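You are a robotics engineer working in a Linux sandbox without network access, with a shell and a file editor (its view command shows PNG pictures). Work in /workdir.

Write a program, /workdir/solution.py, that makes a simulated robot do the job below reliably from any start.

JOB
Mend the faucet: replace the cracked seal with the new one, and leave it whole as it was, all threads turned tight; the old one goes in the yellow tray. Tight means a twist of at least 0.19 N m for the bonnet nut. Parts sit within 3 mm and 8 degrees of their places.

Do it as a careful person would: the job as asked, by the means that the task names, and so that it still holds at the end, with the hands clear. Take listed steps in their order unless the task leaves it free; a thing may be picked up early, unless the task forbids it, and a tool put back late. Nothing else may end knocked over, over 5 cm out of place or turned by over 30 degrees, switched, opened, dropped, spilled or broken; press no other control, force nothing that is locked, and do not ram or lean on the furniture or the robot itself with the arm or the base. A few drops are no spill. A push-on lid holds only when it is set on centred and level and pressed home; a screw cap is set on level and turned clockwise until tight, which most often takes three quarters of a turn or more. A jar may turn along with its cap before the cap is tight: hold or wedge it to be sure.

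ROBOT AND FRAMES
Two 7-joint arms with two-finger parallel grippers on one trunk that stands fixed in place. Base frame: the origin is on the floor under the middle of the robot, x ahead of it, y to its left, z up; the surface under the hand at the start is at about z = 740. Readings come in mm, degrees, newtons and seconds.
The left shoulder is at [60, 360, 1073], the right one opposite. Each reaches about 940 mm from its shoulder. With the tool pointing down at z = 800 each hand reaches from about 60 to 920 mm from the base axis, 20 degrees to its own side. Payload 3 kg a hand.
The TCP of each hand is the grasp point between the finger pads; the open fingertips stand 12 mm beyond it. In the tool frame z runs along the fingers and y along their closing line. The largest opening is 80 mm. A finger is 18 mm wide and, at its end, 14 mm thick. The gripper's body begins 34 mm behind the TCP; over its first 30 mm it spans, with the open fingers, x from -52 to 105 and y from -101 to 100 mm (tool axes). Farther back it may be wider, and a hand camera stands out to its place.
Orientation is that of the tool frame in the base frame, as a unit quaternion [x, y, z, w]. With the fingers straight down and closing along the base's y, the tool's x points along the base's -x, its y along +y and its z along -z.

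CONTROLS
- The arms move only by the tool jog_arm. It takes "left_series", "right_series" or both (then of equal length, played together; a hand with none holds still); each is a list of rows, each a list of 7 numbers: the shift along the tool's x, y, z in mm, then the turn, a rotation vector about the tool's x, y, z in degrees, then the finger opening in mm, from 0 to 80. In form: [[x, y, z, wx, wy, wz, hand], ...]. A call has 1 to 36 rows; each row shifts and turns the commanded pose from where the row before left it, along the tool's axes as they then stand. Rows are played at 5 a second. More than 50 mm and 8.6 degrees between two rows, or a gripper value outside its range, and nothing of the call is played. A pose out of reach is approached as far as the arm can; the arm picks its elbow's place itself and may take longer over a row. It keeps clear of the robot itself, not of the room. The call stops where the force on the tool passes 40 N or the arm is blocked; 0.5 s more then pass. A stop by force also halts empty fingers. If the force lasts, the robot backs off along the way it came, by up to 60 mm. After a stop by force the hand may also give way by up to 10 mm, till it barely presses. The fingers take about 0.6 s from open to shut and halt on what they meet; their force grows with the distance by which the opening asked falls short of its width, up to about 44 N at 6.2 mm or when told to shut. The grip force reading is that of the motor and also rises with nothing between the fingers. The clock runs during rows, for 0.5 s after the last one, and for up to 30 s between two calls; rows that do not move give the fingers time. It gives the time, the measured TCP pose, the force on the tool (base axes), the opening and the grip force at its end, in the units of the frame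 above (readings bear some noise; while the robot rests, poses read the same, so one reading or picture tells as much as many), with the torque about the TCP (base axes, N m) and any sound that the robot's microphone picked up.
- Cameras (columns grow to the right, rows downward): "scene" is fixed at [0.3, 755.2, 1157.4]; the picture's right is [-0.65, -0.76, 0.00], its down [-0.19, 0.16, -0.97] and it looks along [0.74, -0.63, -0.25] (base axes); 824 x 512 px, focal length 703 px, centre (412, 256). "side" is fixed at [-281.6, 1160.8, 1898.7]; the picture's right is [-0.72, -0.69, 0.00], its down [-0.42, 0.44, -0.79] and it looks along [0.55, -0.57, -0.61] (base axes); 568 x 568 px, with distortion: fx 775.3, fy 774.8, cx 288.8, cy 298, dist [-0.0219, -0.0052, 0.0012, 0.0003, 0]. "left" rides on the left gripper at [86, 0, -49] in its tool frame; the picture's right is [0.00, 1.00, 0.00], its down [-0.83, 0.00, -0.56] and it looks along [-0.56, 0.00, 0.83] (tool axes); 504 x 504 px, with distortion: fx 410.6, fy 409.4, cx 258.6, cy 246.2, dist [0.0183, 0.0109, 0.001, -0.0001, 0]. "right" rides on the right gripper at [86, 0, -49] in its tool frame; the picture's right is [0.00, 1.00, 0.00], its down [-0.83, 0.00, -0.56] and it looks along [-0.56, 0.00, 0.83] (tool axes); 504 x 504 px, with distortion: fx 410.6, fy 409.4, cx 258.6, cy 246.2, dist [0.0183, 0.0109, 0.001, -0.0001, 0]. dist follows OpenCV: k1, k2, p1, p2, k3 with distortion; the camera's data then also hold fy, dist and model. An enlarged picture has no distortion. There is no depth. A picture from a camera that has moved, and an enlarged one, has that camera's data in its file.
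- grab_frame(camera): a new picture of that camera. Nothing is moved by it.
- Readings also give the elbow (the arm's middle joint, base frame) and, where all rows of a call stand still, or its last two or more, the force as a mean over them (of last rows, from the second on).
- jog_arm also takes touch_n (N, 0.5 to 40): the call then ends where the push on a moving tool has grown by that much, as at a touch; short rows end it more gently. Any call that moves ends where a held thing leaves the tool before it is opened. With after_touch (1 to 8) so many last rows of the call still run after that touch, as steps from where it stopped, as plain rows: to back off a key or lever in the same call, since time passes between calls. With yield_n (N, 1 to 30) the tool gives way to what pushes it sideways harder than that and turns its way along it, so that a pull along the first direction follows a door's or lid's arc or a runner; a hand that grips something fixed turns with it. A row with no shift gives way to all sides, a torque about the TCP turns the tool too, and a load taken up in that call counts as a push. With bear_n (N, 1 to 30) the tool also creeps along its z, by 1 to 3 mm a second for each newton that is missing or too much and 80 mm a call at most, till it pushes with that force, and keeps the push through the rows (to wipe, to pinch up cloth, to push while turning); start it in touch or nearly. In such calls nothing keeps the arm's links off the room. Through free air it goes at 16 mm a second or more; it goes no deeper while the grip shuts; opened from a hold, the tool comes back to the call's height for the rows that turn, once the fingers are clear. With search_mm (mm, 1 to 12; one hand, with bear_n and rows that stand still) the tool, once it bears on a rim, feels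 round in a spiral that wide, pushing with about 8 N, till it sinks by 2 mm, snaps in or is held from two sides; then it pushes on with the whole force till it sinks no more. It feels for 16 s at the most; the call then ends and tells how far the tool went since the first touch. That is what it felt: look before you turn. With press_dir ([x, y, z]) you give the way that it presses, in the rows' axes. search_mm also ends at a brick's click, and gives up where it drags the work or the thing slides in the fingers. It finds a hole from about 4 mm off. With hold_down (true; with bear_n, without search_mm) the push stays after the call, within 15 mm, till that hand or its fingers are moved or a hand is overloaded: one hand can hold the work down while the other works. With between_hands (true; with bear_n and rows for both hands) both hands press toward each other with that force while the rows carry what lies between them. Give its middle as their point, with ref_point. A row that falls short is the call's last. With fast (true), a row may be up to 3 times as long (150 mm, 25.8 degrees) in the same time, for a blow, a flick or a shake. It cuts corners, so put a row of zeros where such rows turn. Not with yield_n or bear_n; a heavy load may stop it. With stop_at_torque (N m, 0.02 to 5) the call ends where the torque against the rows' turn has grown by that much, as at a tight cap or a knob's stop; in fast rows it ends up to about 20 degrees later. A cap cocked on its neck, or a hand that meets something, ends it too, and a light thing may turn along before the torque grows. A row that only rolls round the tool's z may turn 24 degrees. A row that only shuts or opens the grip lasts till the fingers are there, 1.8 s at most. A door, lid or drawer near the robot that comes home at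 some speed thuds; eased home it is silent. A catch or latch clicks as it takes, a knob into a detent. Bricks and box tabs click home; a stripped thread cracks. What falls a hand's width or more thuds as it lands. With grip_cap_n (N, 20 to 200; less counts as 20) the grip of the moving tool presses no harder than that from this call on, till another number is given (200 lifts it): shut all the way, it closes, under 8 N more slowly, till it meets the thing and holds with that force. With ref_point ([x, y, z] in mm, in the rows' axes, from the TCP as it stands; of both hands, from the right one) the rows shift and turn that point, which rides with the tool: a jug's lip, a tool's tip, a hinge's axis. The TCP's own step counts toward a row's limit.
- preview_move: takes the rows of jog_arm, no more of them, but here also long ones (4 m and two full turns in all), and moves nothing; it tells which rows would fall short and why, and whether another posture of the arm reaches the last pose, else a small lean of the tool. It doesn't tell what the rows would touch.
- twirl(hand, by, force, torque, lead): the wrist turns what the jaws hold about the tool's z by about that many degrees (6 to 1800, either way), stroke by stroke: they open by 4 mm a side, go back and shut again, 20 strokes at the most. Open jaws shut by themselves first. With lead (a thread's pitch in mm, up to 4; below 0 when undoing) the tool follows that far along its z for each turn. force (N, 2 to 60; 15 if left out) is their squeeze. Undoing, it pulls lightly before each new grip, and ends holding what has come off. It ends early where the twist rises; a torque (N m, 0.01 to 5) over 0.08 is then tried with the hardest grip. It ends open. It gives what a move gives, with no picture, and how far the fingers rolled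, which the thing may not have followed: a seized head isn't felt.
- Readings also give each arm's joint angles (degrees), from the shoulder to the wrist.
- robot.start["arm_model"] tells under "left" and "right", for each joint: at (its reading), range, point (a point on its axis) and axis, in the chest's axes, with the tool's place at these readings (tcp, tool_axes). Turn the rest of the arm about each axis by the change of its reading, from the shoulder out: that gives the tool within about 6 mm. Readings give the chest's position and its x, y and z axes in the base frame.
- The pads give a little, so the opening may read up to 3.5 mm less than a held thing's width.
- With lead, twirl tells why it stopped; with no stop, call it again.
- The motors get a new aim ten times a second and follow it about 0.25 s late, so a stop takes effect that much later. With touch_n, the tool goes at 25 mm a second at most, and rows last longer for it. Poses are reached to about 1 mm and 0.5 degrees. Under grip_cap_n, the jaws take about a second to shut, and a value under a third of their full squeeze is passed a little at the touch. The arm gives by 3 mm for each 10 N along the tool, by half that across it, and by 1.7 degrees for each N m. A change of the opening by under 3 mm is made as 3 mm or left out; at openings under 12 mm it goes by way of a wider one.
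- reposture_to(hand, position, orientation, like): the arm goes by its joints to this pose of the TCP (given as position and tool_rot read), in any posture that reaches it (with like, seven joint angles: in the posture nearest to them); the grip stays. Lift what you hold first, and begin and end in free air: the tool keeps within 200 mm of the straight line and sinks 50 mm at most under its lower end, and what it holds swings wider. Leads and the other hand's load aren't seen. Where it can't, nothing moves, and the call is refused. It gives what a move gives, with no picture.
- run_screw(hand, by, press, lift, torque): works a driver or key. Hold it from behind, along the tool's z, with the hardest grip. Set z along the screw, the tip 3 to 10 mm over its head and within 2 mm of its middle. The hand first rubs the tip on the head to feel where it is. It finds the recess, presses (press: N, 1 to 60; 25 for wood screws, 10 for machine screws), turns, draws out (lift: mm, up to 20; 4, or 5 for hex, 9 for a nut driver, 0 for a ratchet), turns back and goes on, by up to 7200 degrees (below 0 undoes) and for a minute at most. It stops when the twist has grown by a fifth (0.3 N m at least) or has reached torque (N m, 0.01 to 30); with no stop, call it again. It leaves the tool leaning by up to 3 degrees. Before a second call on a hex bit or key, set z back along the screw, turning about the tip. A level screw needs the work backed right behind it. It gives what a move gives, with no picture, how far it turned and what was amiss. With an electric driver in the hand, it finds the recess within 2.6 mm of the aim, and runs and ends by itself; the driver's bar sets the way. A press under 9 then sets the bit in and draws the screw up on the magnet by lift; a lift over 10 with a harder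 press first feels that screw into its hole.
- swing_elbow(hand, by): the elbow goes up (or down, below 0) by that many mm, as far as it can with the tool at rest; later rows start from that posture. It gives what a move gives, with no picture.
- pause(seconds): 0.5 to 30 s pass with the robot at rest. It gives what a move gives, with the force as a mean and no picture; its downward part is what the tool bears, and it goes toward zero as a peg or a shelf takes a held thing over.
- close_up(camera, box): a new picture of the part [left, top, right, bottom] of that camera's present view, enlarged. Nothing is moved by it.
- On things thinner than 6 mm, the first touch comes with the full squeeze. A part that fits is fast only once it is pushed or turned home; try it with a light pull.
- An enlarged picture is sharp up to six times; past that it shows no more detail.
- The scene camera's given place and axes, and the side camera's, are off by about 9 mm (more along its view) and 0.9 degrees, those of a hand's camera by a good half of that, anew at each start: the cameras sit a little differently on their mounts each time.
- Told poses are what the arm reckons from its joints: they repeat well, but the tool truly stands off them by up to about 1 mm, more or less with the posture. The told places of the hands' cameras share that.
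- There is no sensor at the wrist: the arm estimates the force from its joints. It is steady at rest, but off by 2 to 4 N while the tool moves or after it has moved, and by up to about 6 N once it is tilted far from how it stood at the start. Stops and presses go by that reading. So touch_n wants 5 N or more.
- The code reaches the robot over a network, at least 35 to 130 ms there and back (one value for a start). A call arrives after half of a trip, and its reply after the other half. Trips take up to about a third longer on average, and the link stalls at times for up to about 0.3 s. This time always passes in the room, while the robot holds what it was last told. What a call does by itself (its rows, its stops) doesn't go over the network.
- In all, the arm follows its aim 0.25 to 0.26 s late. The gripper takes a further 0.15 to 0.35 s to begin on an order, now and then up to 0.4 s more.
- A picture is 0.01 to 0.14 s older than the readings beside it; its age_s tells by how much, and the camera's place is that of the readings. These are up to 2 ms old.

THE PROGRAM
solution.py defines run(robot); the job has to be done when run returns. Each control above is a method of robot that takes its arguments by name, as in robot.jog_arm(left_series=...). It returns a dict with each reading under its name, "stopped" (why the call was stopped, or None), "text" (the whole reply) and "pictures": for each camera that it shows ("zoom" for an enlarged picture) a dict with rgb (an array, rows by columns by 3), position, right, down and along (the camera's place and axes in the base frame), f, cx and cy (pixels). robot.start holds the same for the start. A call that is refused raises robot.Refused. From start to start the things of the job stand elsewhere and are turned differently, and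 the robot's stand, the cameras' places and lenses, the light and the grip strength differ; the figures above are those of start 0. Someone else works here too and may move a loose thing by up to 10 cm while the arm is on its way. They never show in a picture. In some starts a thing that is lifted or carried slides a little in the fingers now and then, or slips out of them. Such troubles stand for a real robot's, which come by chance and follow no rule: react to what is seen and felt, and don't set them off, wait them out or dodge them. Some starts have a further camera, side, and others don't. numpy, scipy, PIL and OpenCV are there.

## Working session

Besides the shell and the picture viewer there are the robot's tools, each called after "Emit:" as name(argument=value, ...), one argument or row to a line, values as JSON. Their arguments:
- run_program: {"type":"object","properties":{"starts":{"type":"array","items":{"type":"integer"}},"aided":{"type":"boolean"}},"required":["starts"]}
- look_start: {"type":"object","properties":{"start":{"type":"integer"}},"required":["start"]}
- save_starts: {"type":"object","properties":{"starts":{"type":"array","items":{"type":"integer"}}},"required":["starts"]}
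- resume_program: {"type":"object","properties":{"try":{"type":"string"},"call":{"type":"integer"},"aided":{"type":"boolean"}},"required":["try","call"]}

Start 0 reads:
time_s: 0.0
left_position: [538.1, 248.5, 1170.4]
left_tool_rot: [0.001, 1.0, 0.0, -0.001]
left_ft_force: [-0.1, -0.1, 0.0]
left_torque: [0.0, -0.01, 0.01]
left_finger_gap: 80.1
left_grip_force: 0.1
left_joint angles: [6.9, -12.7, 5.6, 118.0, 1.3, 74.8, 12.0]
left_elbow: [69.0, 351.1, 1398.9]
right_position: [530.5, -174.9, 1176.5]
right_tool_rot: [0.0, 1.0, 0.0, 0.0]
right_ft_force: [0.0, 0.0, -0.1]
right_torque: [0.0, 0.0, 0.0]
right_finger_gap: 80.1
right_grip_force: 0.1
right_joint angles: [15.8, -10.3, 5.2, 114.5, 1.0, 75.7, 20.7]
right_elbow: [81.7, -346.2, 1398.9]
chest position: [-0.0, 0.2, 1073.1]
chest axes: [[1.0, -0.0002, 0.0], [0.0002, 1.0, 0.0], [0.0, 0.0, 1.0]]
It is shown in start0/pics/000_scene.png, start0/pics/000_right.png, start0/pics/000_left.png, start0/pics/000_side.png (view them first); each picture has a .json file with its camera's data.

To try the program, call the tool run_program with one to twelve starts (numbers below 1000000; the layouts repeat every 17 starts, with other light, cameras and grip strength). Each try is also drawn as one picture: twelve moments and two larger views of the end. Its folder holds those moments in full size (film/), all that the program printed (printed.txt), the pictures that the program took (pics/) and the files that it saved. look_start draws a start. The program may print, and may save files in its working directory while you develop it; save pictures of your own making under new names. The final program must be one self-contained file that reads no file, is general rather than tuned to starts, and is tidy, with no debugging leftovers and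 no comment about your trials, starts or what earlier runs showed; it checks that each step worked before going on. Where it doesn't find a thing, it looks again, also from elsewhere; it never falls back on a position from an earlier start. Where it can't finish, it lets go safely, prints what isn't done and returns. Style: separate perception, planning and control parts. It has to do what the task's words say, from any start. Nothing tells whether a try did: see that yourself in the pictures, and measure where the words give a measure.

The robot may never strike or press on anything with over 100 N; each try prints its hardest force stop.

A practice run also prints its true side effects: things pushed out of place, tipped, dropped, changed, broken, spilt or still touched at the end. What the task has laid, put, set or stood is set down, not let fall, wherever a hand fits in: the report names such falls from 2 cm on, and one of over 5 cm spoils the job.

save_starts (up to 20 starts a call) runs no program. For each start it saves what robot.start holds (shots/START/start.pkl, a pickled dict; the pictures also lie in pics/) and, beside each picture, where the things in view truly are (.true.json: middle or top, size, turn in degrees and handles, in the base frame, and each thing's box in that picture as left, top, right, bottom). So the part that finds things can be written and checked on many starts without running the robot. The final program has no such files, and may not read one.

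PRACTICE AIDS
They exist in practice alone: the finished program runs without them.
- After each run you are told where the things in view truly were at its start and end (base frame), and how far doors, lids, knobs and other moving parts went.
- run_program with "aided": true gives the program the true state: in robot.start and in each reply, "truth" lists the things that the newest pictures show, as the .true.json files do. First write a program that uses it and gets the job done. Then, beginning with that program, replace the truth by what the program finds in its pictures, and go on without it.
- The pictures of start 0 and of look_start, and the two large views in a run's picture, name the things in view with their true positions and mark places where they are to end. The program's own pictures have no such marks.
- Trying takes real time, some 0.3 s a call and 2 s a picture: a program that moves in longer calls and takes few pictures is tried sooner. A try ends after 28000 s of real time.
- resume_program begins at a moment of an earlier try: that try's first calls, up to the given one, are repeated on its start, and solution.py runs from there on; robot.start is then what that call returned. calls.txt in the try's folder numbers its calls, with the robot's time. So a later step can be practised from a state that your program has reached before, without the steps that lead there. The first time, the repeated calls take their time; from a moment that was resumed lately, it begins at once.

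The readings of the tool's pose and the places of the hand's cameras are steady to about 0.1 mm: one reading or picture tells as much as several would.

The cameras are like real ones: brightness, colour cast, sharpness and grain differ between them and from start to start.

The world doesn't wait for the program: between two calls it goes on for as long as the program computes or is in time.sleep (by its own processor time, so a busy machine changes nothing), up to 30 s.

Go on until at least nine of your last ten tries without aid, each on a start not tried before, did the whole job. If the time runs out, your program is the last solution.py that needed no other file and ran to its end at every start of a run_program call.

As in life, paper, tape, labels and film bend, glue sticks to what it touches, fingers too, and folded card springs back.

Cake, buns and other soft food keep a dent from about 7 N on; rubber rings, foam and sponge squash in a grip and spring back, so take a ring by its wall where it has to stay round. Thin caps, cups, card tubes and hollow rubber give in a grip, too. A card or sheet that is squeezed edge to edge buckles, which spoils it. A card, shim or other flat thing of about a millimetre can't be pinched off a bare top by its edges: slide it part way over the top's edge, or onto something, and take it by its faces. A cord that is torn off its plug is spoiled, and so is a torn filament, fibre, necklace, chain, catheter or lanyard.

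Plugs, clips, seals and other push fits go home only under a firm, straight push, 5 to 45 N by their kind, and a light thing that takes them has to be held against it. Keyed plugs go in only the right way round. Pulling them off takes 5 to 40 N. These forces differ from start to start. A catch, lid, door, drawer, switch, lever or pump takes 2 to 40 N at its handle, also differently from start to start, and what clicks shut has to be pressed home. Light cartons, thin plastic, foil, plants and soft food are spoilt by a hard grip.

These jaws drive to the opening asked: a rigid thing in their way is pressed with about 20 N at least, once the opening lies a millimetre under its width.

```bash
cd /workdir; ls -laR . | head -60; cat start0/pics/*.json; nproc; python3 --version; python3 -c "import cv2, scipy, numpy; print(cv2.__version__, scipy.__version__, numpy.__version__)"
```

```text
.:
total 16
drwxr-xr-x  4 agent agent 4096 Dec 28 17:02 .
drwxr-xr-x 22 root  root  4096 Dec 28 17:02 ..
drwxr-xr-x  2 agent agent 4096 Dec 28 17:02 pics
drwxr-xr-x  3 agent agent 4096 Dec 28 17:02 start0

./pics:
total 8
drwxr-xr-x 2 agent agent 4096 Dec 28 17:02 .
drwxr-xr-x 4 agent agent 4096 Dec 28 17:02 ..

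./start0:
total 12
drwxr-xr-x 3 agent agent 4096 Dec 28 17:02 .
drwxr-xr-x 4 agent agent 4096 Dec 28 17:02 ..
drwxr-xr-x 2 agent agent 4096 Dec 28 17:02 pics

./start0/pics:
total 1544
drwxr-xr-x 2 agent agent   4096 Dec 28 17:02 .
drwxr-xr-x 3 agent agent   4096 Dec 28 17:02 ..
-rw-r--r-- 1 agent agent    270 Jan  1  1970 000_left.json
-rw-r--r-- 1 agent agent 352522 Jan  1  1970 000_left.png
-rw-r--r-- 1 agent agent    270 Jan  1  1970 000_right.json
-rw-r--r-- 1 agent agent 342145 Jan  1  1970 000_right.png
-rw-r--r-- 1 agent agent    194 Jan  1  1970 000_scene.json
-rw-r--r-- 1 agent agent 471145 Jan  1  1970 000_scene.png
-rw-r--r-- 1 agent agent    278 Jan  1  1970 000_side.json
-rw-r--r-- 1 agent agent 377615 Jan  1  1970 000_side.png
{"position": [451.9, 248.1, 1220.1], "right": [0.0012, 1.0, 0.0012], "down": [0.8284, -0.0017, 0.5602], "along": [0.5602, 0.0004, -0.8284], "f": 410.6, "cx": 258.6, "cy": 246.2, "fy": 409.4, "dist": [0.0183, 0.0109, 0.001, -0.0001, 0], "model": "radial", "age_s": 0.078}{"position": [444.8, -176.0, 1226.1], "right": [0.001, 1.0, 0.0013], "down": [0.8272, -0.0016, 0.5619], "along": [0.5619, 0.0006, -0.8272], "f": 410.6, "cx": 258.6, "cy": 246.2, "fy": 409.4, "dist": [0.0183, 0.0109, 0.001, -0.0001, 0], "model": "radial", "age_s": 0.078}{"position": [0.3, 755.2, 1157.4], "right": [-0.6489, -0.7609, 0.0], "down": [-0.1918, 0.1635, -0.9677], "along": [0.7363, -0.6279, -0.252], "f": 703.4, "cx": 412.0, "cy": 256.0, "age_s": 0.073}{"position": [-281.6, 1160.8, 1898.7], "right": [-0.7204, -0.6936, 0.0], "down": [-0.4228, 0.4391, -0.7927], "along": [0.5498, -0.5711, -0.6096], "f": 775.3, "cx": 288.8, "cy": 298.0, "fy": 774.8, "dist": [-0.0219, -0.0052, 0.0012, 0.0003, 0], "model": "radial", "age_s": 0.082}2
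Python 3.13.15
4.12.0 1.16.1 2.3.5
```

View /workdir/start0/pics/000_scene.png

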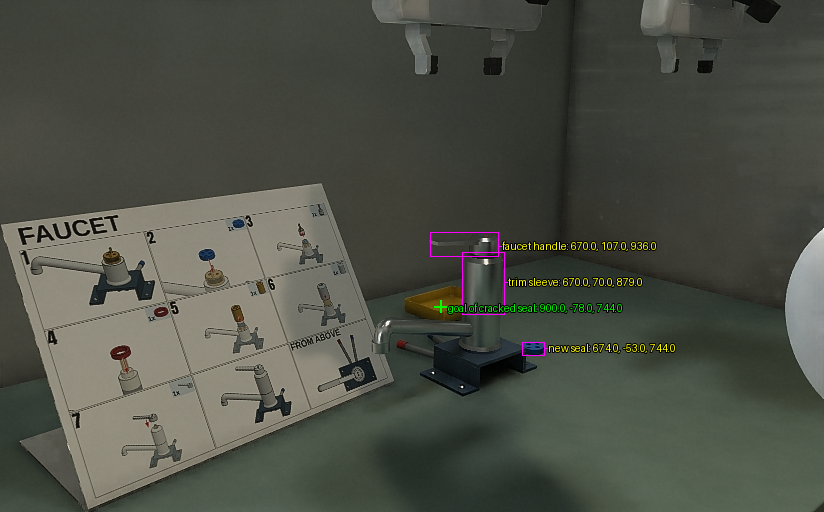

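View /workdir/start0/pics/000_right.png

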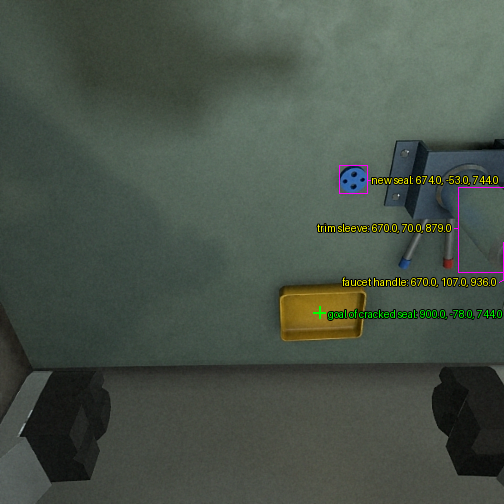

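View /workdir/start0/pics/000_left.png

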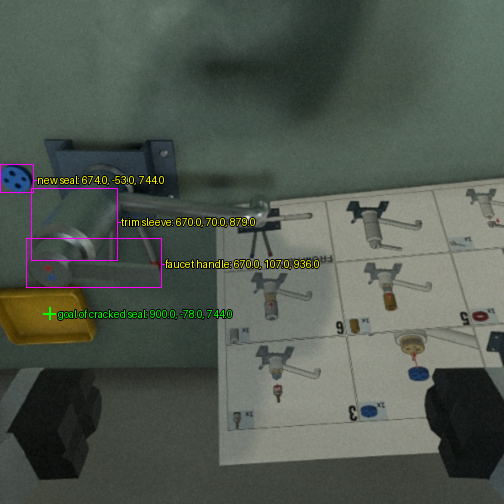

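View /workdir/start0/pics/000_side.png

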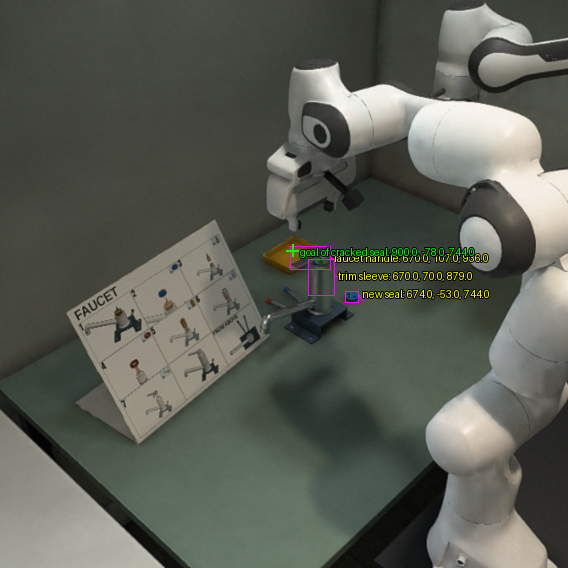

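Emit:
save_starts(
  starts=[0,1,2,3,4,5,6,7,8,9,10,11,12,13,14,15,16],
)

```text
shots/0: start.pkl, pics/000_scene.true.json, pics/000_right.true.json, pics/000_left.true.json, pics/000_side.true.json
shots/1: start.pkl, pics/000_scene.true.json, pics/000_right.true.json, pics/000_left.true.json, pics/000_side.true.json
shots/2: start.pkl, pics/000_scene.true.json, pics/000_right.true.json, pics/000_left.true.json, pics/000_side.true.json
shots/3: start.pkl, pics/000_scene.true.json, pics/000_right.true.json, pics/000_left.true.json, pics/000_side.true.json
shots/4: start.pkl, pics/000_scene.true.json, pics/000_right.true.json, pics/000_left.true.json, pics/000_side.true.json
shots/5: start.pkl, pics/000_scene.true.json, pics/000_right.true.json, pics/000_left.true.json, pics/000_side.true.json
shots/6: start.pkl, pics/000_scene.true.json, pics/000_right.true.json, pics/000_left.true.json, pics/000_side.true.json
shots/7: start.pkl, pics/000_scene.true.json, pics/000_right.true.json, pics/000_left.true.json, pics/000_side.true.json
shots/8: start.pkl, pics/000_scene.true.json, pics/000_right.true.json, pics/000_left.true.json, pics/000_side.true.json
shots/9: start.pkl, pics/000_scene.true.json, pics/000_right.true.json, pics/000_left.true.json, pics/000_side.true.json
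shots/10: start.pkl, pics/000_scene.true.json, pics/000_right.true.json, pics/000_left.true.json, pics/000_side.true.json
shots/11: start.pkl, pics/000_scene.true.json, pics/000_right.true.json, pics/000_left.true.json, pics/000_side.true.json
shots/12: start.pkl, pics/000_scene.true.json, pics/000_right.true.json, pics/000_left.true.json, pics/000_side.true.json
shots/13: start.pkl, pics/000_scene.true.json, pics/000_right.true.json, pics/000_left.true.json, pics/000_side.true.json
shots/14: start.pkl, pics/000_scene.true.json, pics/000_right.true.json, pics/000_left.true.json, pics/000_side.true.json
shots/15: start.pkl, pics/000_scene.true.json, pics/000_right.true.json, pics/000_left.true.json, pics/000_side.true.json
shots/16: start.pkl, pics/000_scene.true.json, pics/000_right.true.json, pics/000_left.true.json, pics/000_side.true.json
```

```bash
cd /workdir; cat > solution.py <<'EOF'
import numpy as np
def run(robot):
    s = robot.start
    for k,v in s.items():
        if k!='pictures': print(k, v)
    print([m for m in dir(robot) if not m.startswith('_')])
    for box in ([0,180,400,512],[10,225,160,335],[140,205,280,305],[240,190,370,280],[40,305,190,415],[160,280,300,385],[265,260,385,350],[65,385,225,510],[190,345,330,450],[285,320,400,410],[360,220,560,400]):
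        r = robot.close_up(camera='scene', box=box)
        print({k:v for k,v in r.items() if k!='pictures'})
EOF
```

```text
(no output)
```

Emit:
run_program(
  starts=[0],
  aided=true,
)

```text
start 0: the program ran to its end; ended at 1 s after 11 calls; force stops 0; side effects: none; picture: runs/002_start0/film.png
truly, at the start (base frame, mm): new seal middle [674.0, -53.0, 744.0], turned -175.0 degrees; faucet handle middle [670.0, 107.0, 936.0], turned -90.0 degrees; trim sleeve middle [670.0, 70.0, 879.0], turned -90.0 degrees; scrap top [900.0, -78.0, 744.0], turned -87.0 degrees
truly, at the end (base frame, mm): new seal middle [674.0, -53.0, 744.0], turned -175.0 degrees; faucet handle middle [670.0, 107.0, 936.0], turned -90.0 degrees; trim sleeve middle [670.0, 70.0, 879.0], turned -90.0 degrees; scrap top [900.0, -78.0, 744.0], turned -87.0 degrees
it has an f, cx and cy of its own': '', 'truth': [{'name': 'new seal', 'centre': [674.0, -53.0, 744.0], 'size': [34.0, 34.0, 9.0], 'yaw': -175.0, 'tilt': 0, 'foot_top_z': [740.0, 749.0]}, {'name': 'faucet handle', 'centre': [670.0, 107.0, 936.0], 'size': [112.0, 40.0, 35.0], 'yaw': -90.0, 'tilt': 4, 'foot_top_z': [914.0, 958.0]}, {'name': 'trim sleeve', 'centre': [670.0, 70.0, 879.0], 'size': [56.0, 56.0, 81.0], 'yaw': -90.0, 'tilt': 0, 'foot_top_z': [838.0, 919.0]}, {'name': 'scrap', 'top': [900.0, -78.0, 744.0], 'size': [124.0, 94.0], 'yaw': -87.0}]}
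{'stopped': None, 'text': '4.88 times; it has an f, cx and cy of its own', '4.88 times; it has an f, cx and cy of its own': '', 'truth': [{'name': 'new seal', 'centre': [674.0, -53.0, 744.0], 'size': [34.0, 34.0, 9.0], 'yaw': -175.0, 'tilt': 0, 'foot_top_z': [740.0, 749.0]}, {'name': 'faucet handle', 'centre': [670.0, 107.0, 936.0], 'size': [112.0, 40.0, 35.0], 'yaw': -90.0, 'tilt': 4, 'foot_top_z': [914.0, 958.0]}, {'name': 'trim sleeve', 'centre': [670.0, 70.0, 879.0], 'size': [56.0, 56.0, 81.0], 'yaw': -90.0, 'tilt': 0, 'foot_top_z': [838.0, 919.0]}, {'name': 'scrap', 'top': [900.0, -78.0, 744.0], 'size': [124.0, 94.0], 'yaw': -87.0}]}
{'stopped': None, 'text': '5.69 times; it has an f, cx and cy of its own', '5.69 times; it has an f, cx and cy of its own': '', 'truth': [{'name': 'new seal', 'centre': [674.0, -53.0, 744.0], 'size': [34.0, 34.0, 9.0], 'yaw': -175.0, 'tilt': 0, 'foot_top_z': [740.0, 749.0]}, {'name': 'faucet handle', 'centre': [670.0, 107.0, 936.0], 'size': [112.0, 40.0, 35.0], 'yaw': -90.0, 'tilt': 4, 'foot_top_z': [914.0, 958.0]}, {'name': 'trim sleeve', 'centre': [670.0, 70.0, 879.0], 'size': [56.0, 56.0, 81.0], 'yaw': -90.0, 'tilt': 0, 'foot_top_z': [838.0, 919.0]}, {'name': 'scrap', 'top': [900.0, -78.0, 744.0], 'size': [124.0, 94.0], 'yaw': -87.0}]}
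{'stopped': None, 'text': '2.84 times; it has an f, cx and cy of its own', '2.84 times; it has an f, cx and cy of its own': '', 'truth': [{'name': 'new seal', 'centre': [674.0, -53.0, 744.0], 'size': [34.0, 34.0, 9.0], 'yaw': -175.0, 'tilt': 0, 'foot_top_z': [740.0, 749.0]}, {'name': 'faucet handle', 'centre': [670.0, 107.0, 936.0], 'size': [112.0, 40.0, 35.0], 'yaw': -90.0, 'tilt': 4, 'foot_top_z': [914.0, 958.0]}, {'name': 'trim sleeve', 'centre': [670.0, 70.0, 879.0], 'size': [56.0, 56.0, 81.0], 'yaw': -90.0, 'tilt': 0, 'foot_top_z': [838.0, 919.0]}, {'name': 'scrap', 'top': [900.0, -78.0, 744.0], 'size': [124.0, 94.0], 'yaw': -87.0}]}
```

```bash
cd /workdir; ls -R runs | head -60; cat runs/002_start0/calls.txt; head -c 6000 runs/002_start0/printed.txt; for i in $(seq 0 16); do echo $i; python3 - <<EOF
import json,glob
d={}
for f in glob.glob('shots/$i/pics/*.true.json'):
    j=json.load(open(f))
    for t in (j if isinstance(j,list) else j.get('things',j)):
        d[t['name']]={k:v for k,v in t.items() if k not in('name','box')}
for k,v in d.items(): print('  ',k,v)
EOF
done
```

```text
runs:
002_start0

runs/002_start0:
calls.txt
film
film.png
pics
printed.txt
solution.py

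runs/002_start0/film:
00_0s.png
01_0s.png
02_0s.png
03_0s.png
04_0s.png
05_0s.png
06_1s.png
07_1s.png
08_1s.png
09_1s.png
10_1s.png
11_1s.png

runs/002_start0/pics:
000_left.json
000_left.png
000_right.json
000_right.png
000_scene.json
000_scene.png
000_side.json
000_side.png
001_zoom.json
001_zoom.png
002_zoom.json
002_zoom.png
003_zoom.json
003_zoom.png
004_zoom.json
004_zoom.png
005_zoom.json
005_zoom.png
006_zoom.json
006_zoom.png
007_zoom.json
007_zoom.png
008_zoom.json
008_zoom.png
009_zoom.json
009_zoom.png
010_zoom.json
010_zoom.png
011_zoom.json
011_zoom.png
1 0.1 s close_up
2 0.2 s close_up
3 0.3 s close_up
4 0.6 s close_up
5 0.7 s close_up
6 0.8 s close_up
7 0.9 s close_up
8 1.0 s close_up
9 1.1 s close_up
10 1.2 s close_up
11 1.3 s close_up
stopped None
text time_s: 0.0
left_position: [538.1, 248.5, 1170.4]
left_tool_rot: [0.001, 1.0, 0.0, -0.001]
left_ft_force: [-0.1, -0.1, 0.0]
left_torque: [0.0, -0.01, 0.01]
left_finger_gap: 80.1
left_grip_force: 0.1
left_joint angles: [6.9, -12.7, 5.6, 118.0, 1.3, 74.8, 12.0]
left_elbow: [69.0, 351.1, 1398.9]
right_position: [530.5, -174.9, 1176.5]
right_tool_rot: [0.0, 1.0, 0.0, 0.0]
right_ft_force: [0.0, 0.0, -0.1]
right_torque: [0.0, 0.0, 0.0]
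right_finger_gap: 80.1
right_grip_force: 0.1
right_joint angles: [15.8, -10.3, 5.2, 114.5, 1.0, 75.7, 20.7]
right_elbow: [81.7, -346.2, 1398.9]
chest position: [-0.0, 0.2, 1073.1]
chest axes: [[1.0, -0.0002, 0.0], [0.0002, 1.0, 0.0], [0.0, 0.0, 1.0]]
time_s 0.0
left_position [538.1, 248.5, 1170.4]
left_tool_rot [0.001, 1.0, 0.0, -0.001]
left_ft_force [-0.1, -0.1, 0.0]
left_torque [0.0, -0.01, 0.01]
left_finger_gap 80.1
left_grip_force 0.1
left_joint angles [6.9, -12.7, 5.6, 118.0, 1.3, 74.8, 12.0]
left_elbow [69.0, 351.1, 1398.9]
right_position [530.5, -174.9, 1176.5]
right_tool_rot [0.0, 1.0, 0.0, 0.0]
right_ft_force [0.0, 0.0, -0.1]
right_torque [0.0, 0.0, 0.0]
right_finger_gap 80.1
right_grip_force 0.1
right_joint angles [15.8, -10.3, 5.2, 114.5, 1.0, 75.7, 20.7]
right_elbow [81.7, -346.2, 1398.9]
chest position [-0.0, 0.2, 1073.1]
chest axes [[1.0, -0.0002, 0.0], [0.0002, 1.0, 0.0], [0.0, 0.0, 1.0]]
truth [{'name': 'new seal', 'centre': [674.0, -53.0, 744.0], 'size': [34.0, 34.0, 9.0], 'yaw': -175.0, 'tilt': 0, 'foot_top_z': [740.0, 749.0]}, {'name': 'faucet handle', 'centre': [670.0, 107.0, 936.0], 'size': [112.0, 40.0, 35.0], 'yaw': -90.0, 'tilt': 4, 'foot_top_z': [914.0, 958.0]}, {'name': 'trim sleeve', 'centre': [670.0, 70.0, 879.0], 'size': [56.0, 56.0, 81.0], 'yaw': -90.0, 'tilt': 0, 'foot_top_z': [838.0, 919.0]}, {'name': 'scrap', 'top': [900.0, -78.0, 744.0], 'size': [124.0, 94.0], 'yaw': -87.0}]
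arm_model {'left': {'at': [6.93, -12.74, 5.6, 117.99, 1.31, 74.83, 12.0], 'range': [[-164.0, 164.0], [-99.0, 99.0], [-164.0, 164.0], [6.0, 174.0], [-164.0, 164.0], [-33.0, 179.0], [-209.0, 119.0]], 'point': [[60.0, 360.0, 0.0], [60.0, 360.0, 0.0], [-9.2, 368.4, 308.2], [69.4, 350.8, 326.3], [452.5, 267.1, 304.5], [452.5, 267.1, 304.5], [538.3, 248.7, 197.3]], 'axis': [[0.0, 0.0, -1.0], [0.1206, 0.9927, 0.0], [0.2188, -0.0266, -0.9754], [0.2144, 0.9765, 0.0215], [-0.9433, 0.2013, 0.264], [0.2086, 0.978, -0.0006], [0.0024, 0.0001, 1.0]], 'slides': [False, False, False, False, False, False, False], 'tcp': [538.1, 248.7, 97.3], 'tool_axes': [[-1.0, 0.0008, 0.0024], [0.0008, 1.0, -0.0001], [-0.0024, -0.0001, -1.0]]}, 'right': {'at': [15.78, -10.25, 5.24, 114.5, 0.95, 75.74, 20.73], 'range': [[-164.0, 164.0], [-99.0, 99.0], [-164.0, 164.0], [6.0, 174.0], [-164.0, 164.0], [-33.0, 179.0], [-209.0, 119.0]], 'point': [[60.0, -360.0, 0.0], [60.0, -360.0, 0.0], [5.9, -375.3, 311.0], [81.6, -346.1, 325.6], [448.3, -206.0, 310.7], [448.3, -206.0, 310.7], [530.6, -174.9, 203.7]], 'axis': [[0.0, 0.0, 1.0], [-0.272, 0.9623, 0.0], [-0.1712, -0.0484, 0.984], [-0.3574, 0.9338, -0.0163], [0.9065, 0.3426, -0.2468], [-0.3536, 0.9354, -0.0001], [-0.0004, -0.0002, -1.0]], 'slides': [False, False, False, False, False, False, False], 'tcp': [530.5, -174.9, 103.7], 'tool_axes': [[-1.0, 0.0004, 0.0004], [0.0004, 1.0, -0.0002], [-0.0004, -0.0002, -1.0]]}}
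['Refused', 'start']
{'stopped': None, 'text': '1.54 times; it has an f, cx and cy of its own', '1.54 times; it has an f, cx and cy of its own': '', 'truth': [{'name': 'new seal', 'centre': [674.0, -53.0, 744.0], 'size': [34.0, 34.0, 9.0], 'yaw': -175.0, 'tilt': 0, 'foot_top_z': [740.0, 749.0]}, {'name': 'faucet handle', 'centre': [670.0, 107.0, 936.0], 'size': [112.0, 40.0, 35.0], 'yaw': -90.0, 'tilt': 4, 'foot_top_z': [914.0, 958.0]}, {'name': 'trim sleeve', 'centre': [670.0, 70.0, 879.0], 'size': [56.0, 56.0, 81.0], 'yaw': -90.0, 'tilt': 0, 'foot_top_z': [838.0, 919.0]}, {'name': 'scrap', 'top': [900.0, -78.0, 744.0], 'size': [124.0, 94.0], 'yaw': -87.0}]}
{'stopped': None, 'text': '4.65 times; it has an f, cx and cy of its own', '4.65 times; it has an f, cx and cy of its own': '', 'truth': [{'name': 'new seal', 'centre': [674.0, -53.0, 744.0], 'size': [34.0, 34.0, 9.0], 'yaw': -175.0, 'tilt': 0, 'foot_top_z': [740.0, 749.0]}, {'name': 'faucet handle', 'centre': [670.0, 107.0, 936.0], 'size': [112.0, 40.0, 35.0], 'yaw': -90.0, 'tilt': 4, 'foot_top_z': [914.0, 958.0]}, {'name': 'trim sleeve', 'centre': [670.0, 70.0, 879.0], 'size': [56.0, 56.0, 81.0], 'yaw': -90.0, 'tilt': 0, 'foot_top_z': [838.0, 919.0]}, {'name': 'scrap', 'top': [900.0, -78.0, 744.0], 'size': [124.0, 94.0], 'yaw': -87.0}]}
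{'stopped': None, 'text': '5.12 times; it has an f, cx and cy of its own', '5.12 times; it has an f, cx and cy of its own': '', 'truth': [{'name': 'new seal', 'centre': [674.0, -53.0, 744.0], 'size': [34.0, 34.0, 9.0], 'yaw': -175.0, 'tilt': 0, 'foot_top_z': [740.0, 749.0]}, {'name': 'faucet handle', 'centre': [670.0, 107.0, 936.0], 'size': [112.0, 40.0, 35.0], 'yaw': -90.0, 'tilt': 4, 'foot_top_z': [914.0, 958.0]}, {'name': 'trim sleeve', 'centre': [670.0, 70.0, 879.0], 'size': [56.0, 56.0, 81.0], 'yaw': -90.0, 'tilt': 0, 'foot_top_z': [838.0, 919.0]}, {'name': 'scrap', 'top': [900.0, -78.0, 744.0], 'size': [124.0, 94.0], 'yaw': -87.0}]}
{'stopped': None, 'text': '5.69 times; it has an f, cx and cy of its own', '5.69 times; it has an f, cx and cy of its own': '', 'truth': [{'name': 'new seal', 'centre': [674.0, -53.0, 744.0], 'size': [34.0, 34.0, 9.0], 'yaw': -175.0, 'tilt': 0, 'foot_top_z': [740.0, 749.0]}, {'name': 'faucet handle', 'centre': [670.0, 107.0, 936.0], 'size': [112.0, 40.0, 35.0], 'yaw': -90.0, 'tilt': 4, 'foot_top_z': [914.0, 958.0]}, {'name': 'trim sleeve', 'centre': [670.0, 70.0, 879.0], 'size': [56.0, 56.0, 81.0], 'yaw': -90.0, 'tilt': 0, 'foot_top_z': [838.0, 919.0]}, {'name': 'scrap', 'top': [900.0, -78.0, 744.0], 'size': [124.0, 94.0], 'yaw': -87.0}]}
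{'stopped': None, 'text': '4.65 times; it has an f, cx an0
   new seal {'centre': [674.0, -53.0, 744.0], 'size': [34.0, 34.0, 9.0], 'yaw': -175.0, 'tilt': 0, 'foot_top_z': [740.0, 749.0]}
   faucet handle {'centre': [670.0, 107.0, 936.0], 'size': [112.0, 40.0, 35.0], 'yaw': -90.0, 'tilt': 4, 'foot_top_z': [914.0, 958.0]}
   trim sleeve {'centre': [670.0, 70.0, 879.0], 'size': [56.0, 56.0, 81.0], 'yaw': -90.0, 'tilt': 0, 'foot_top_z': [838.0, 919.0]}
   scrap {'top': [900.0, -78.0, 744.0], 'size': [124.0, 94.0], 'yaw': -87.0}
1
   new seal {'centre': [757.0, 20.0, 745.0], 'size': [34.0, 34.0, 9.0], 'yaw': 62.0, 'tilt': 0, 'foot_top_z': [741.0, 750.0]}
   faucet handle {'centre': [670.0, 57.0, 936.0], 'size': [112.0, 40.0, 35.0], 'yaw': -90.0, 'tilt': 4, 'foot_top_z': [914.0, 958.0]}
   trim sleeve {'centre': [670.0, 20.0, 879.0], 'size': [56.0, 56.0, 81.0], 'yaw': -90.0, 'tilt': 0, 'foot_top_z': [838.0, 919.0]}
   scrap {'top': [599.0, -276.0, 744.0], 'size': [124.0, 94.0], 'yaw': 130.0}
   yellow tray {'centre': [599.0, -276.0, 752.0], 'size': [130.0, 100.0, 25.0], 'yaw': 130.0, 'tilt': 0, 'foot_top_z': [740.0, 765.0]}
   faucet leaflet {'centre': [906.0, 277.0, 873.0], 'size': [420.0, 193.0, 265.0], 'yaw': -95.0, 'tilt': 0, 'foot_top_z': [740.0, 1005.0]}
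2
   new seal {'centre': [646.0, -20.0, 744.0], 'size': [34.0, 34.0, 9.0], 'yaw': 36.0, 'tilt': 0, 'foot_top_z': [740.0, 749.0]}
   faucet handle {'centre': [720.0, 157.0, 936.0], 'size': [112.0, 40.0, 35.0], 'yaw': -90.0, 'tilt': 4, 'foot_top_z': [914.0, 958.0]}
   trim sleeve {'centre': [720.0, 120.0, 879.0], 'size': [56.0, 56.0, 81.0], 'yaw': -90.0, 'tilt': 0, 'foot_top_z': [838.0, 919.0]}
   scrap {'top': [757.0, -102.0, 744.0], 'size': [124.0, 94.0], 'yaw': -171.0}
   yellow tray {'centre': [757.0, -102.0, 752.0], 'size': [130.0, 100.0, 25.0], 'yaw': -171.0, 'tilt': 0, 'foot_top_z': [740.0, 765.0]}
3
   new seal {'centre': [623.0, -60.0, 744.0], 'size': [34.0, 34.0, 9.0], 'yaw': -166.0, 'tilt': 0, 'foot_top_z': [740.0, 749.0]}
   faucet handle {'centre': [670.0, 107.0, 936.0], 'size': [112.0, 40.0, 35.0], 'yaw': -90.0, 'tilt': 4, 'foot_top_z': [914.0, 958.0]}
   trim sleeve {'centre': [670.0, 70.0, 879.0], 'size': [56.0, 56.0, 81.0], 'yaw': -90.0, 'tilt': 0, 'foot_top_z': [838.0, 919.0]}
   scrap {'top': [808.0, -88.0, 744.0], 'size': [124.0, 94.0], 'yaw': -152.0}
4
   new seal {'centre': [553.0, 72.0, 744.0], 'size': [34.0, 34.0, 9.0], 'yaw': 117.0, 'tilt': 0, 'foot_top_z': [740.0, 749.0]}
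   faucet handle {'centre': [670.0, 57.0, 936.0], 'size': [112.0, 40.0, 35.0], 'yaw': -90.0, 'tilt': 4, 'foot_top_z': [914.0, 958.0]}
   trim sleeve {'centre': [670.0, 20.0, 879.0], 'size': [56.0, 56.0, 81.0], 'yaw': -90.0, 'tilt': 0, 'foot_top_z': [838.0, 919.0]}
   scrap {'top': [704.0, -174.0, 744.0], 'size': [124.0, 94.0], 'yaw': -71.0}
   faucet leaflet {'centre': [756.0, 363.0, 873.0], 'size': [420.0, 193.0, 265.0], 'yaw': -92.0, 'tilt': 0, 'foot_top_z': [740.0, 1005.0]}
   yellow tray {'centre': [704.0, -174.0, 752.0], 'size': [130.0, 100.0, 25.0], 'yaw': -71.0, 'tilt': 0, 'foot_top_z': [740.0, 765.0]}
5
   new seal {'centre': [526.0, 83.0, 744.0], 'size': [34.0, 34.0, 9.0], 'yaw': -178.0, 'tilt': 0, 'foot_top_z': [740.0, 749.0]}
   faucet handle {'centre': [670.0, 107.0, 936.0], 'size': [112.0, 40.0, 35.0], 'yaw': -90.0, 'tilt': 4, 'foot_top_z': [914.0, 958.0]}
   trim sleeve {'centre': [670.0, 70.0, 879.0], 'size': [56.0, 56.0, 81.0], 'yaw': -90.0, 'tilt': 0, 'foot_top_z': [838.0, 919.0]}
   scrap {'top': [811.0, -125.0, 744.0], 'size': [124.0, 94.0], 'yaw': 96.0}
   faucet leaflet {'centre': [819.0, 461.0, 873.0], 'size': [420.0, 193.0, 265.0], 'yaw': -89.0, 'tilt': 0, 'foot_top_z': [740.0, 1005.0]}
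6
   new seal {'centre': [566.0, -104.0, 744.0], 'size': [34.0, 34.0, 9.0], 'yaw': 167.0, 'tilt': 0, 'foot_top_z': [740.0, 749.0]}
   faucet handle {'centre': [720.0, 157.0, 936.0], 'size': [112.0, 40.0, 35.0], 'yaw': -90.0, 'tilt': 4, 'foot_top_z': [914.0, 958.0]}
   trim sleeve {'centre': [720.0, 120.0, 879.0], 'size': [56.0, 56.0, 81.0], 'yaw': -90.0, 'tilt': 0, 'foot_top_z': [838.0, 919.0]}
   scrap {'top': [845.0, -73.0, 744.0], 'size': [124.0, 94.0], 'yaw': -63.0}
7
   new seal {'centre': [711.0, -218.0, 744.0], 'size': [34.0, 34.0, 9.0], 'yaw': 99.0, 'tilt': 0, 'foot_top_z': [740.0, 749.0]}
   faucet handle {'centre': [670.0, 7.0, 936.0], 'size': [112.0, 40.0, 35.0], 'yaw': -90.0, 'tilt': 4, 'foot_top_z': [914.0, 958.0]}
   trim sleeve {'centre': [670.0, -30.0, 879.0], 'size': [56.0, 56.0, 81.0], 'yaw': -90.0, 'tilt': 0, 'foot_top_z': [838.0, 919.0]}
   scrap {'top': [911.0, -172.0, 744.0], 'size': [124.0, 94.0], 'yaw': -102.0}
8
   new seal {'centre': [690.0, -61.0, 744.0], 'size': [34.0, 34.0, 9.0], 'yaw': -75.0, 'tilt': 0, 'foot_top_z': [740.0, 749.0]}
   faucet handle {'centre': [720.0, 107.0, 936.0], 'size': [112.0, 40.0, 35.0], 'yaw': -90.0, 'tilt': 4, 'foot_top_z': [914.0, 958.0]}
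   trim sleeve {'centre': [720.0, 70.0, 879.0], 'size': [56.0, 56.0, 81.0], 'yaw': -90.0, 'tilt': 0, 'foot_top_z': [838.0, 919.0]}
   scrap {'top': [810.0, -141.0, 744.0], 'size': [124.0, 94.0], 'yaw': -76.0}
9
   new seal {'centre': [645.0, -254.0, 744.0], 'size': [34.0, 34.0, 9.0], 'yaw': 26.0, 'tilt': 0, 'foot_top_z': [740.0, 749.0]}
   faucet handle {'centre': [670.0, 57.0, 936.0], 'size': [112.0, 40.0, 35.0], 'yaw': -90.0, 'tilt': 4, 'foot_top_z': [914.0, 958.0]}
   trim sleeve {'centre': [670.0, 20.0, 879.0], 'size': [56.0, 56.0, 81.0], 'yaw': -90.0, 'tilt': 0, 'foot_top_z': [838.0, 919.0]}
   scrap {'top': [866.0, -87.0, 744.0], 'size': [124.0, 94.0], 'yaw': 8.0}
   faucet leaflet {'centre': [807.0, 397.0, 873.0], 'size': [420.0, 193.0, 265.0], 'yaw': -99.0, 'tilt': 0, 'foot_top_z': [740.0, 1005.0]}
10
   new seal {'centre': [640.0, -92.0, 744.0], 'size': [34.0, 34.0, 9.0], 'yaw': 176.0, 'tilt': 0, 'foot_top_z': [740.0, 749.0]}
   faucet handle {'centre': [670.0, 107.0, 936.0], 'size': [112.0, 40.0, 35.0], 'yaw': -90.0, 'tilt': 4, 'foot_top_z': [914.0, 958.0]}
   trim sleeve {'centre': [670.0, 70.0, 879.0], 'size': [56.0, 56.0, 81.0], 'yaw': -90.0, 'tilt': 0, 'foot_top_z': [838.0, 919.0]}
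   scrap {'top': [789.0, -105.0, 744.0], 'size': [124.0, 94.0], 'yaw': -100.0}
11
   new seal {'centre': [501.0, -31.0, 744.0], 'size': [34.0, 34.0, 9.0], 'yaw': 57.0, 'tilt': 0, 'foot_top_z': [740.0, 749.0]}
   faucet handle {'centre': [720.0, 157.0, 936.0], 'size': [112.0, 40.0, 35.0], 'yaw': -90.0, 'tilt': 4, 'foot_top_z': [914.0, 958.0]}
   trim sleeve {'centre': [720.0, 120.0, 879.0], 'size': [56.0, 56.0, 81.0], 'yaw': -90.0, 'tilt': 0, 'foot_top_z': [838.0, 919.0]}
   scrap {'top': [837.0, -91.0, 744.0], 'size': [124.0, 94.0], 'yaw': -16.0}
12
   new seal {'centre': [773.0, -176.0, 744.0], 'size': [34.0, 34.0, 9.0], 'yaw': 89.0, 'tilt': 0, 'foot_top_z': [740.0, 749.0]}
   faucet handle {'centre': [720.0, 57.0, 936.0], 'size': [112.0, 40.0, 35.0], 'yaw': -90.0, 'tilt': 4, 'foot_top_z': [914.0, 958.0]}
   trim sleeve {'centre': [720.0, 20.0, 879.0], 'size': [56.0, 56.0, 81.0], 'yaw': -90.0, 'tilt': 0, 'foot_top_z': [838.0, 919.0]}
   scrap {'top': [642.0, -156.0, 744.0], 'size': [124.0, 94.0], 'yaw': 174.0}
   yellow tray {'centre': [642.0, -156.0, 752.0], 'size': [130.0, 100.0, 25.0], 'yaw': 174.0, 'tilt': 0, 'foot_top_z': [740.0, 765.0]}
13
   new seal {'centre': [725.0, -50.0, 744.0], 'size': [34.0, 34.0, 9.0], 'yaw': -106.0, 'tilt': 0, 'foot_top_z': [740.0, 749.0]}
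   faucet handle {'centre': [670.0, 107.0, 936.0], 'size': [112.0, 40.0, 35.0], 'yaw': -90.0, 'tilt': 4, 'foot_top_z': [914.0, 958.0]}
   trim sleeve {'centre': [670.0, 70.0, 879.0], 'size': [56.0, 56.0, 81.0], 'yaw': -90.0, 'tilt': 0, 'foot_top_z': [838.0, 919.0]}
   scrap {'top': [885.0, -57.0, 744.0], 'size': [124.0, 94.0], 'yaw': -74.0}
   faucet leaflet {'centre': [769.0, 422.0, 873.0], 'size': [420.0, 193.0, 265.0], 'yaw': -77.0, 'tilt': 0, 'foot_top_z': [740.0, 1005.0]}
14
   new seal {'centre': [570.0, -54.0, 744.0], 'size': [34.0, 34.0, 9.0], 'yaw': 43.0, 'tilt': 0, 'foot_top_z': [740.0, 749.0]}
   faucet handle {'centre': [670.0, 157.0, 936.0], 'size': [112.0, 40.0, 35.0], 'yaw': -90.0, 'tilt': 4, 'foot_top_z': [914.0, 958.0]}
   trim sleeve {'centre': [670.0, 120.0, 879.0], 'size': [56.0, 56.0, 81.0], 'yaw': -90.0, 'tilt': 0, 'foot_top_z': [838.0, 919.0]}
   scrap {'top': [773.0, -78.0, 744.0], 'size': [124.0, 94.0], 'yaw': 49.0}
   faucet leaflet {'centre': [810.0, 527.0, 873.0], 'size': [420.0, 193.0, 265.0], 'yaw': -81.0, 'tilt': 0, 'foot_top_z': [740.0, 1005.0]}
15
   new seal {'centre': [583.0, 227.0, 744.0], 'size': [34.0, 34.0, 9.0], 'yaw': -148.0, 'tilt': 0, 'foot_top_z': [740.0, 749.0]}
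   faucet handle {'centre': [670.0, 157.0, 936.0], 'size': [112.0, 40.0, 35.0], 'yaw': -90.0, 'tilt': 4, 'foot_top_z': [914.0, 958.0]}
   trim sleeve {'centre': [670.0, 120.0, 879.0], 'size': [56.0, 56.0, 81.0], 'yaw': -90.0, 'tilt': 0, 'foot_top_z': [838.0, 919.0]}
   scrap {'top': [849.0, -57.0, 744.0], 'size': [124.0, 94.0], 'yaw': -87.0}
16
   new seal {'centre': [863.0, 54.0, 744.0], 'size': [34.0, 34.0, 9.0], 'yaw': -126.0, 'tilt': 0, 'foot_top_z': [740.0, 749.0]}
   faucet handle {'centre': [670.0, 107.0, 936.0], 'size': [112.0, 40.0, 35.0], 'yaw': -90.0, 'tilt': 4, 'foot_top_z': [914.0, 958.0]}
   trim sleeve {'centre': [670.0, 70.0, 879.0], 'size': [56.0, 56.0, 81.0], 'yaw': -90.0, 'tilt': 0, 'foot_top_z': [838.0, 919.0]}
   scrap {'top': [714.0, -170.0, 744.0], 'size': [124.0, 94.0], 'yaw': -57.0}
   yellow tray {'centre': [714.0, -170.0, 752.0], 'size': [130.0, 100.0, 25.0], 'yaw': -57.0, 'tilt': 0, 'foot_top_z': [740.0, 765.0]}
```

View /workdir/runs/002_start0/pics/001_zoom.png

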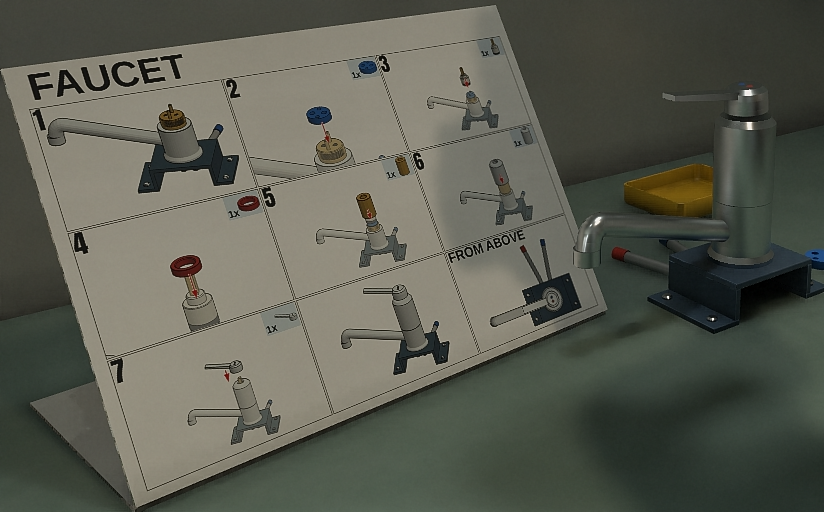

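```bash
cd /workdir; python3 - <<'EOF'
from PIL import Image
ims=[Image.open(f'runs/002_start0/pics/{i:03d}_zoom.png') for i in range(2,12)]
print([i.size for i in ims])
import os
os.makedirs('v',exist_ok=True)
def mont(ims,cols,name):
    w=max(i.size[0] for i in ims);h=max(i.size[1] for i in ims)
    M=Image.new('RGB',(w*cols,h*((len(ims)+cols-1)//cols)))
    for k,i in enumerate(ims): M.paste(i,((k%cols)*w,(k//cols)*h))
    M.save(name)
mont(ims[:4],2,'v/a.png');mont(ims[4:8],2,'v/b.png');mont(ims[8:],2,'v/c.png')
EOF
```

```text
[(824, 512), (824, 512), (824, 512), (824, 512), (824, 512), (824, 512), (824, 512), (824, 512), (824, 512), (824, 512)]
```

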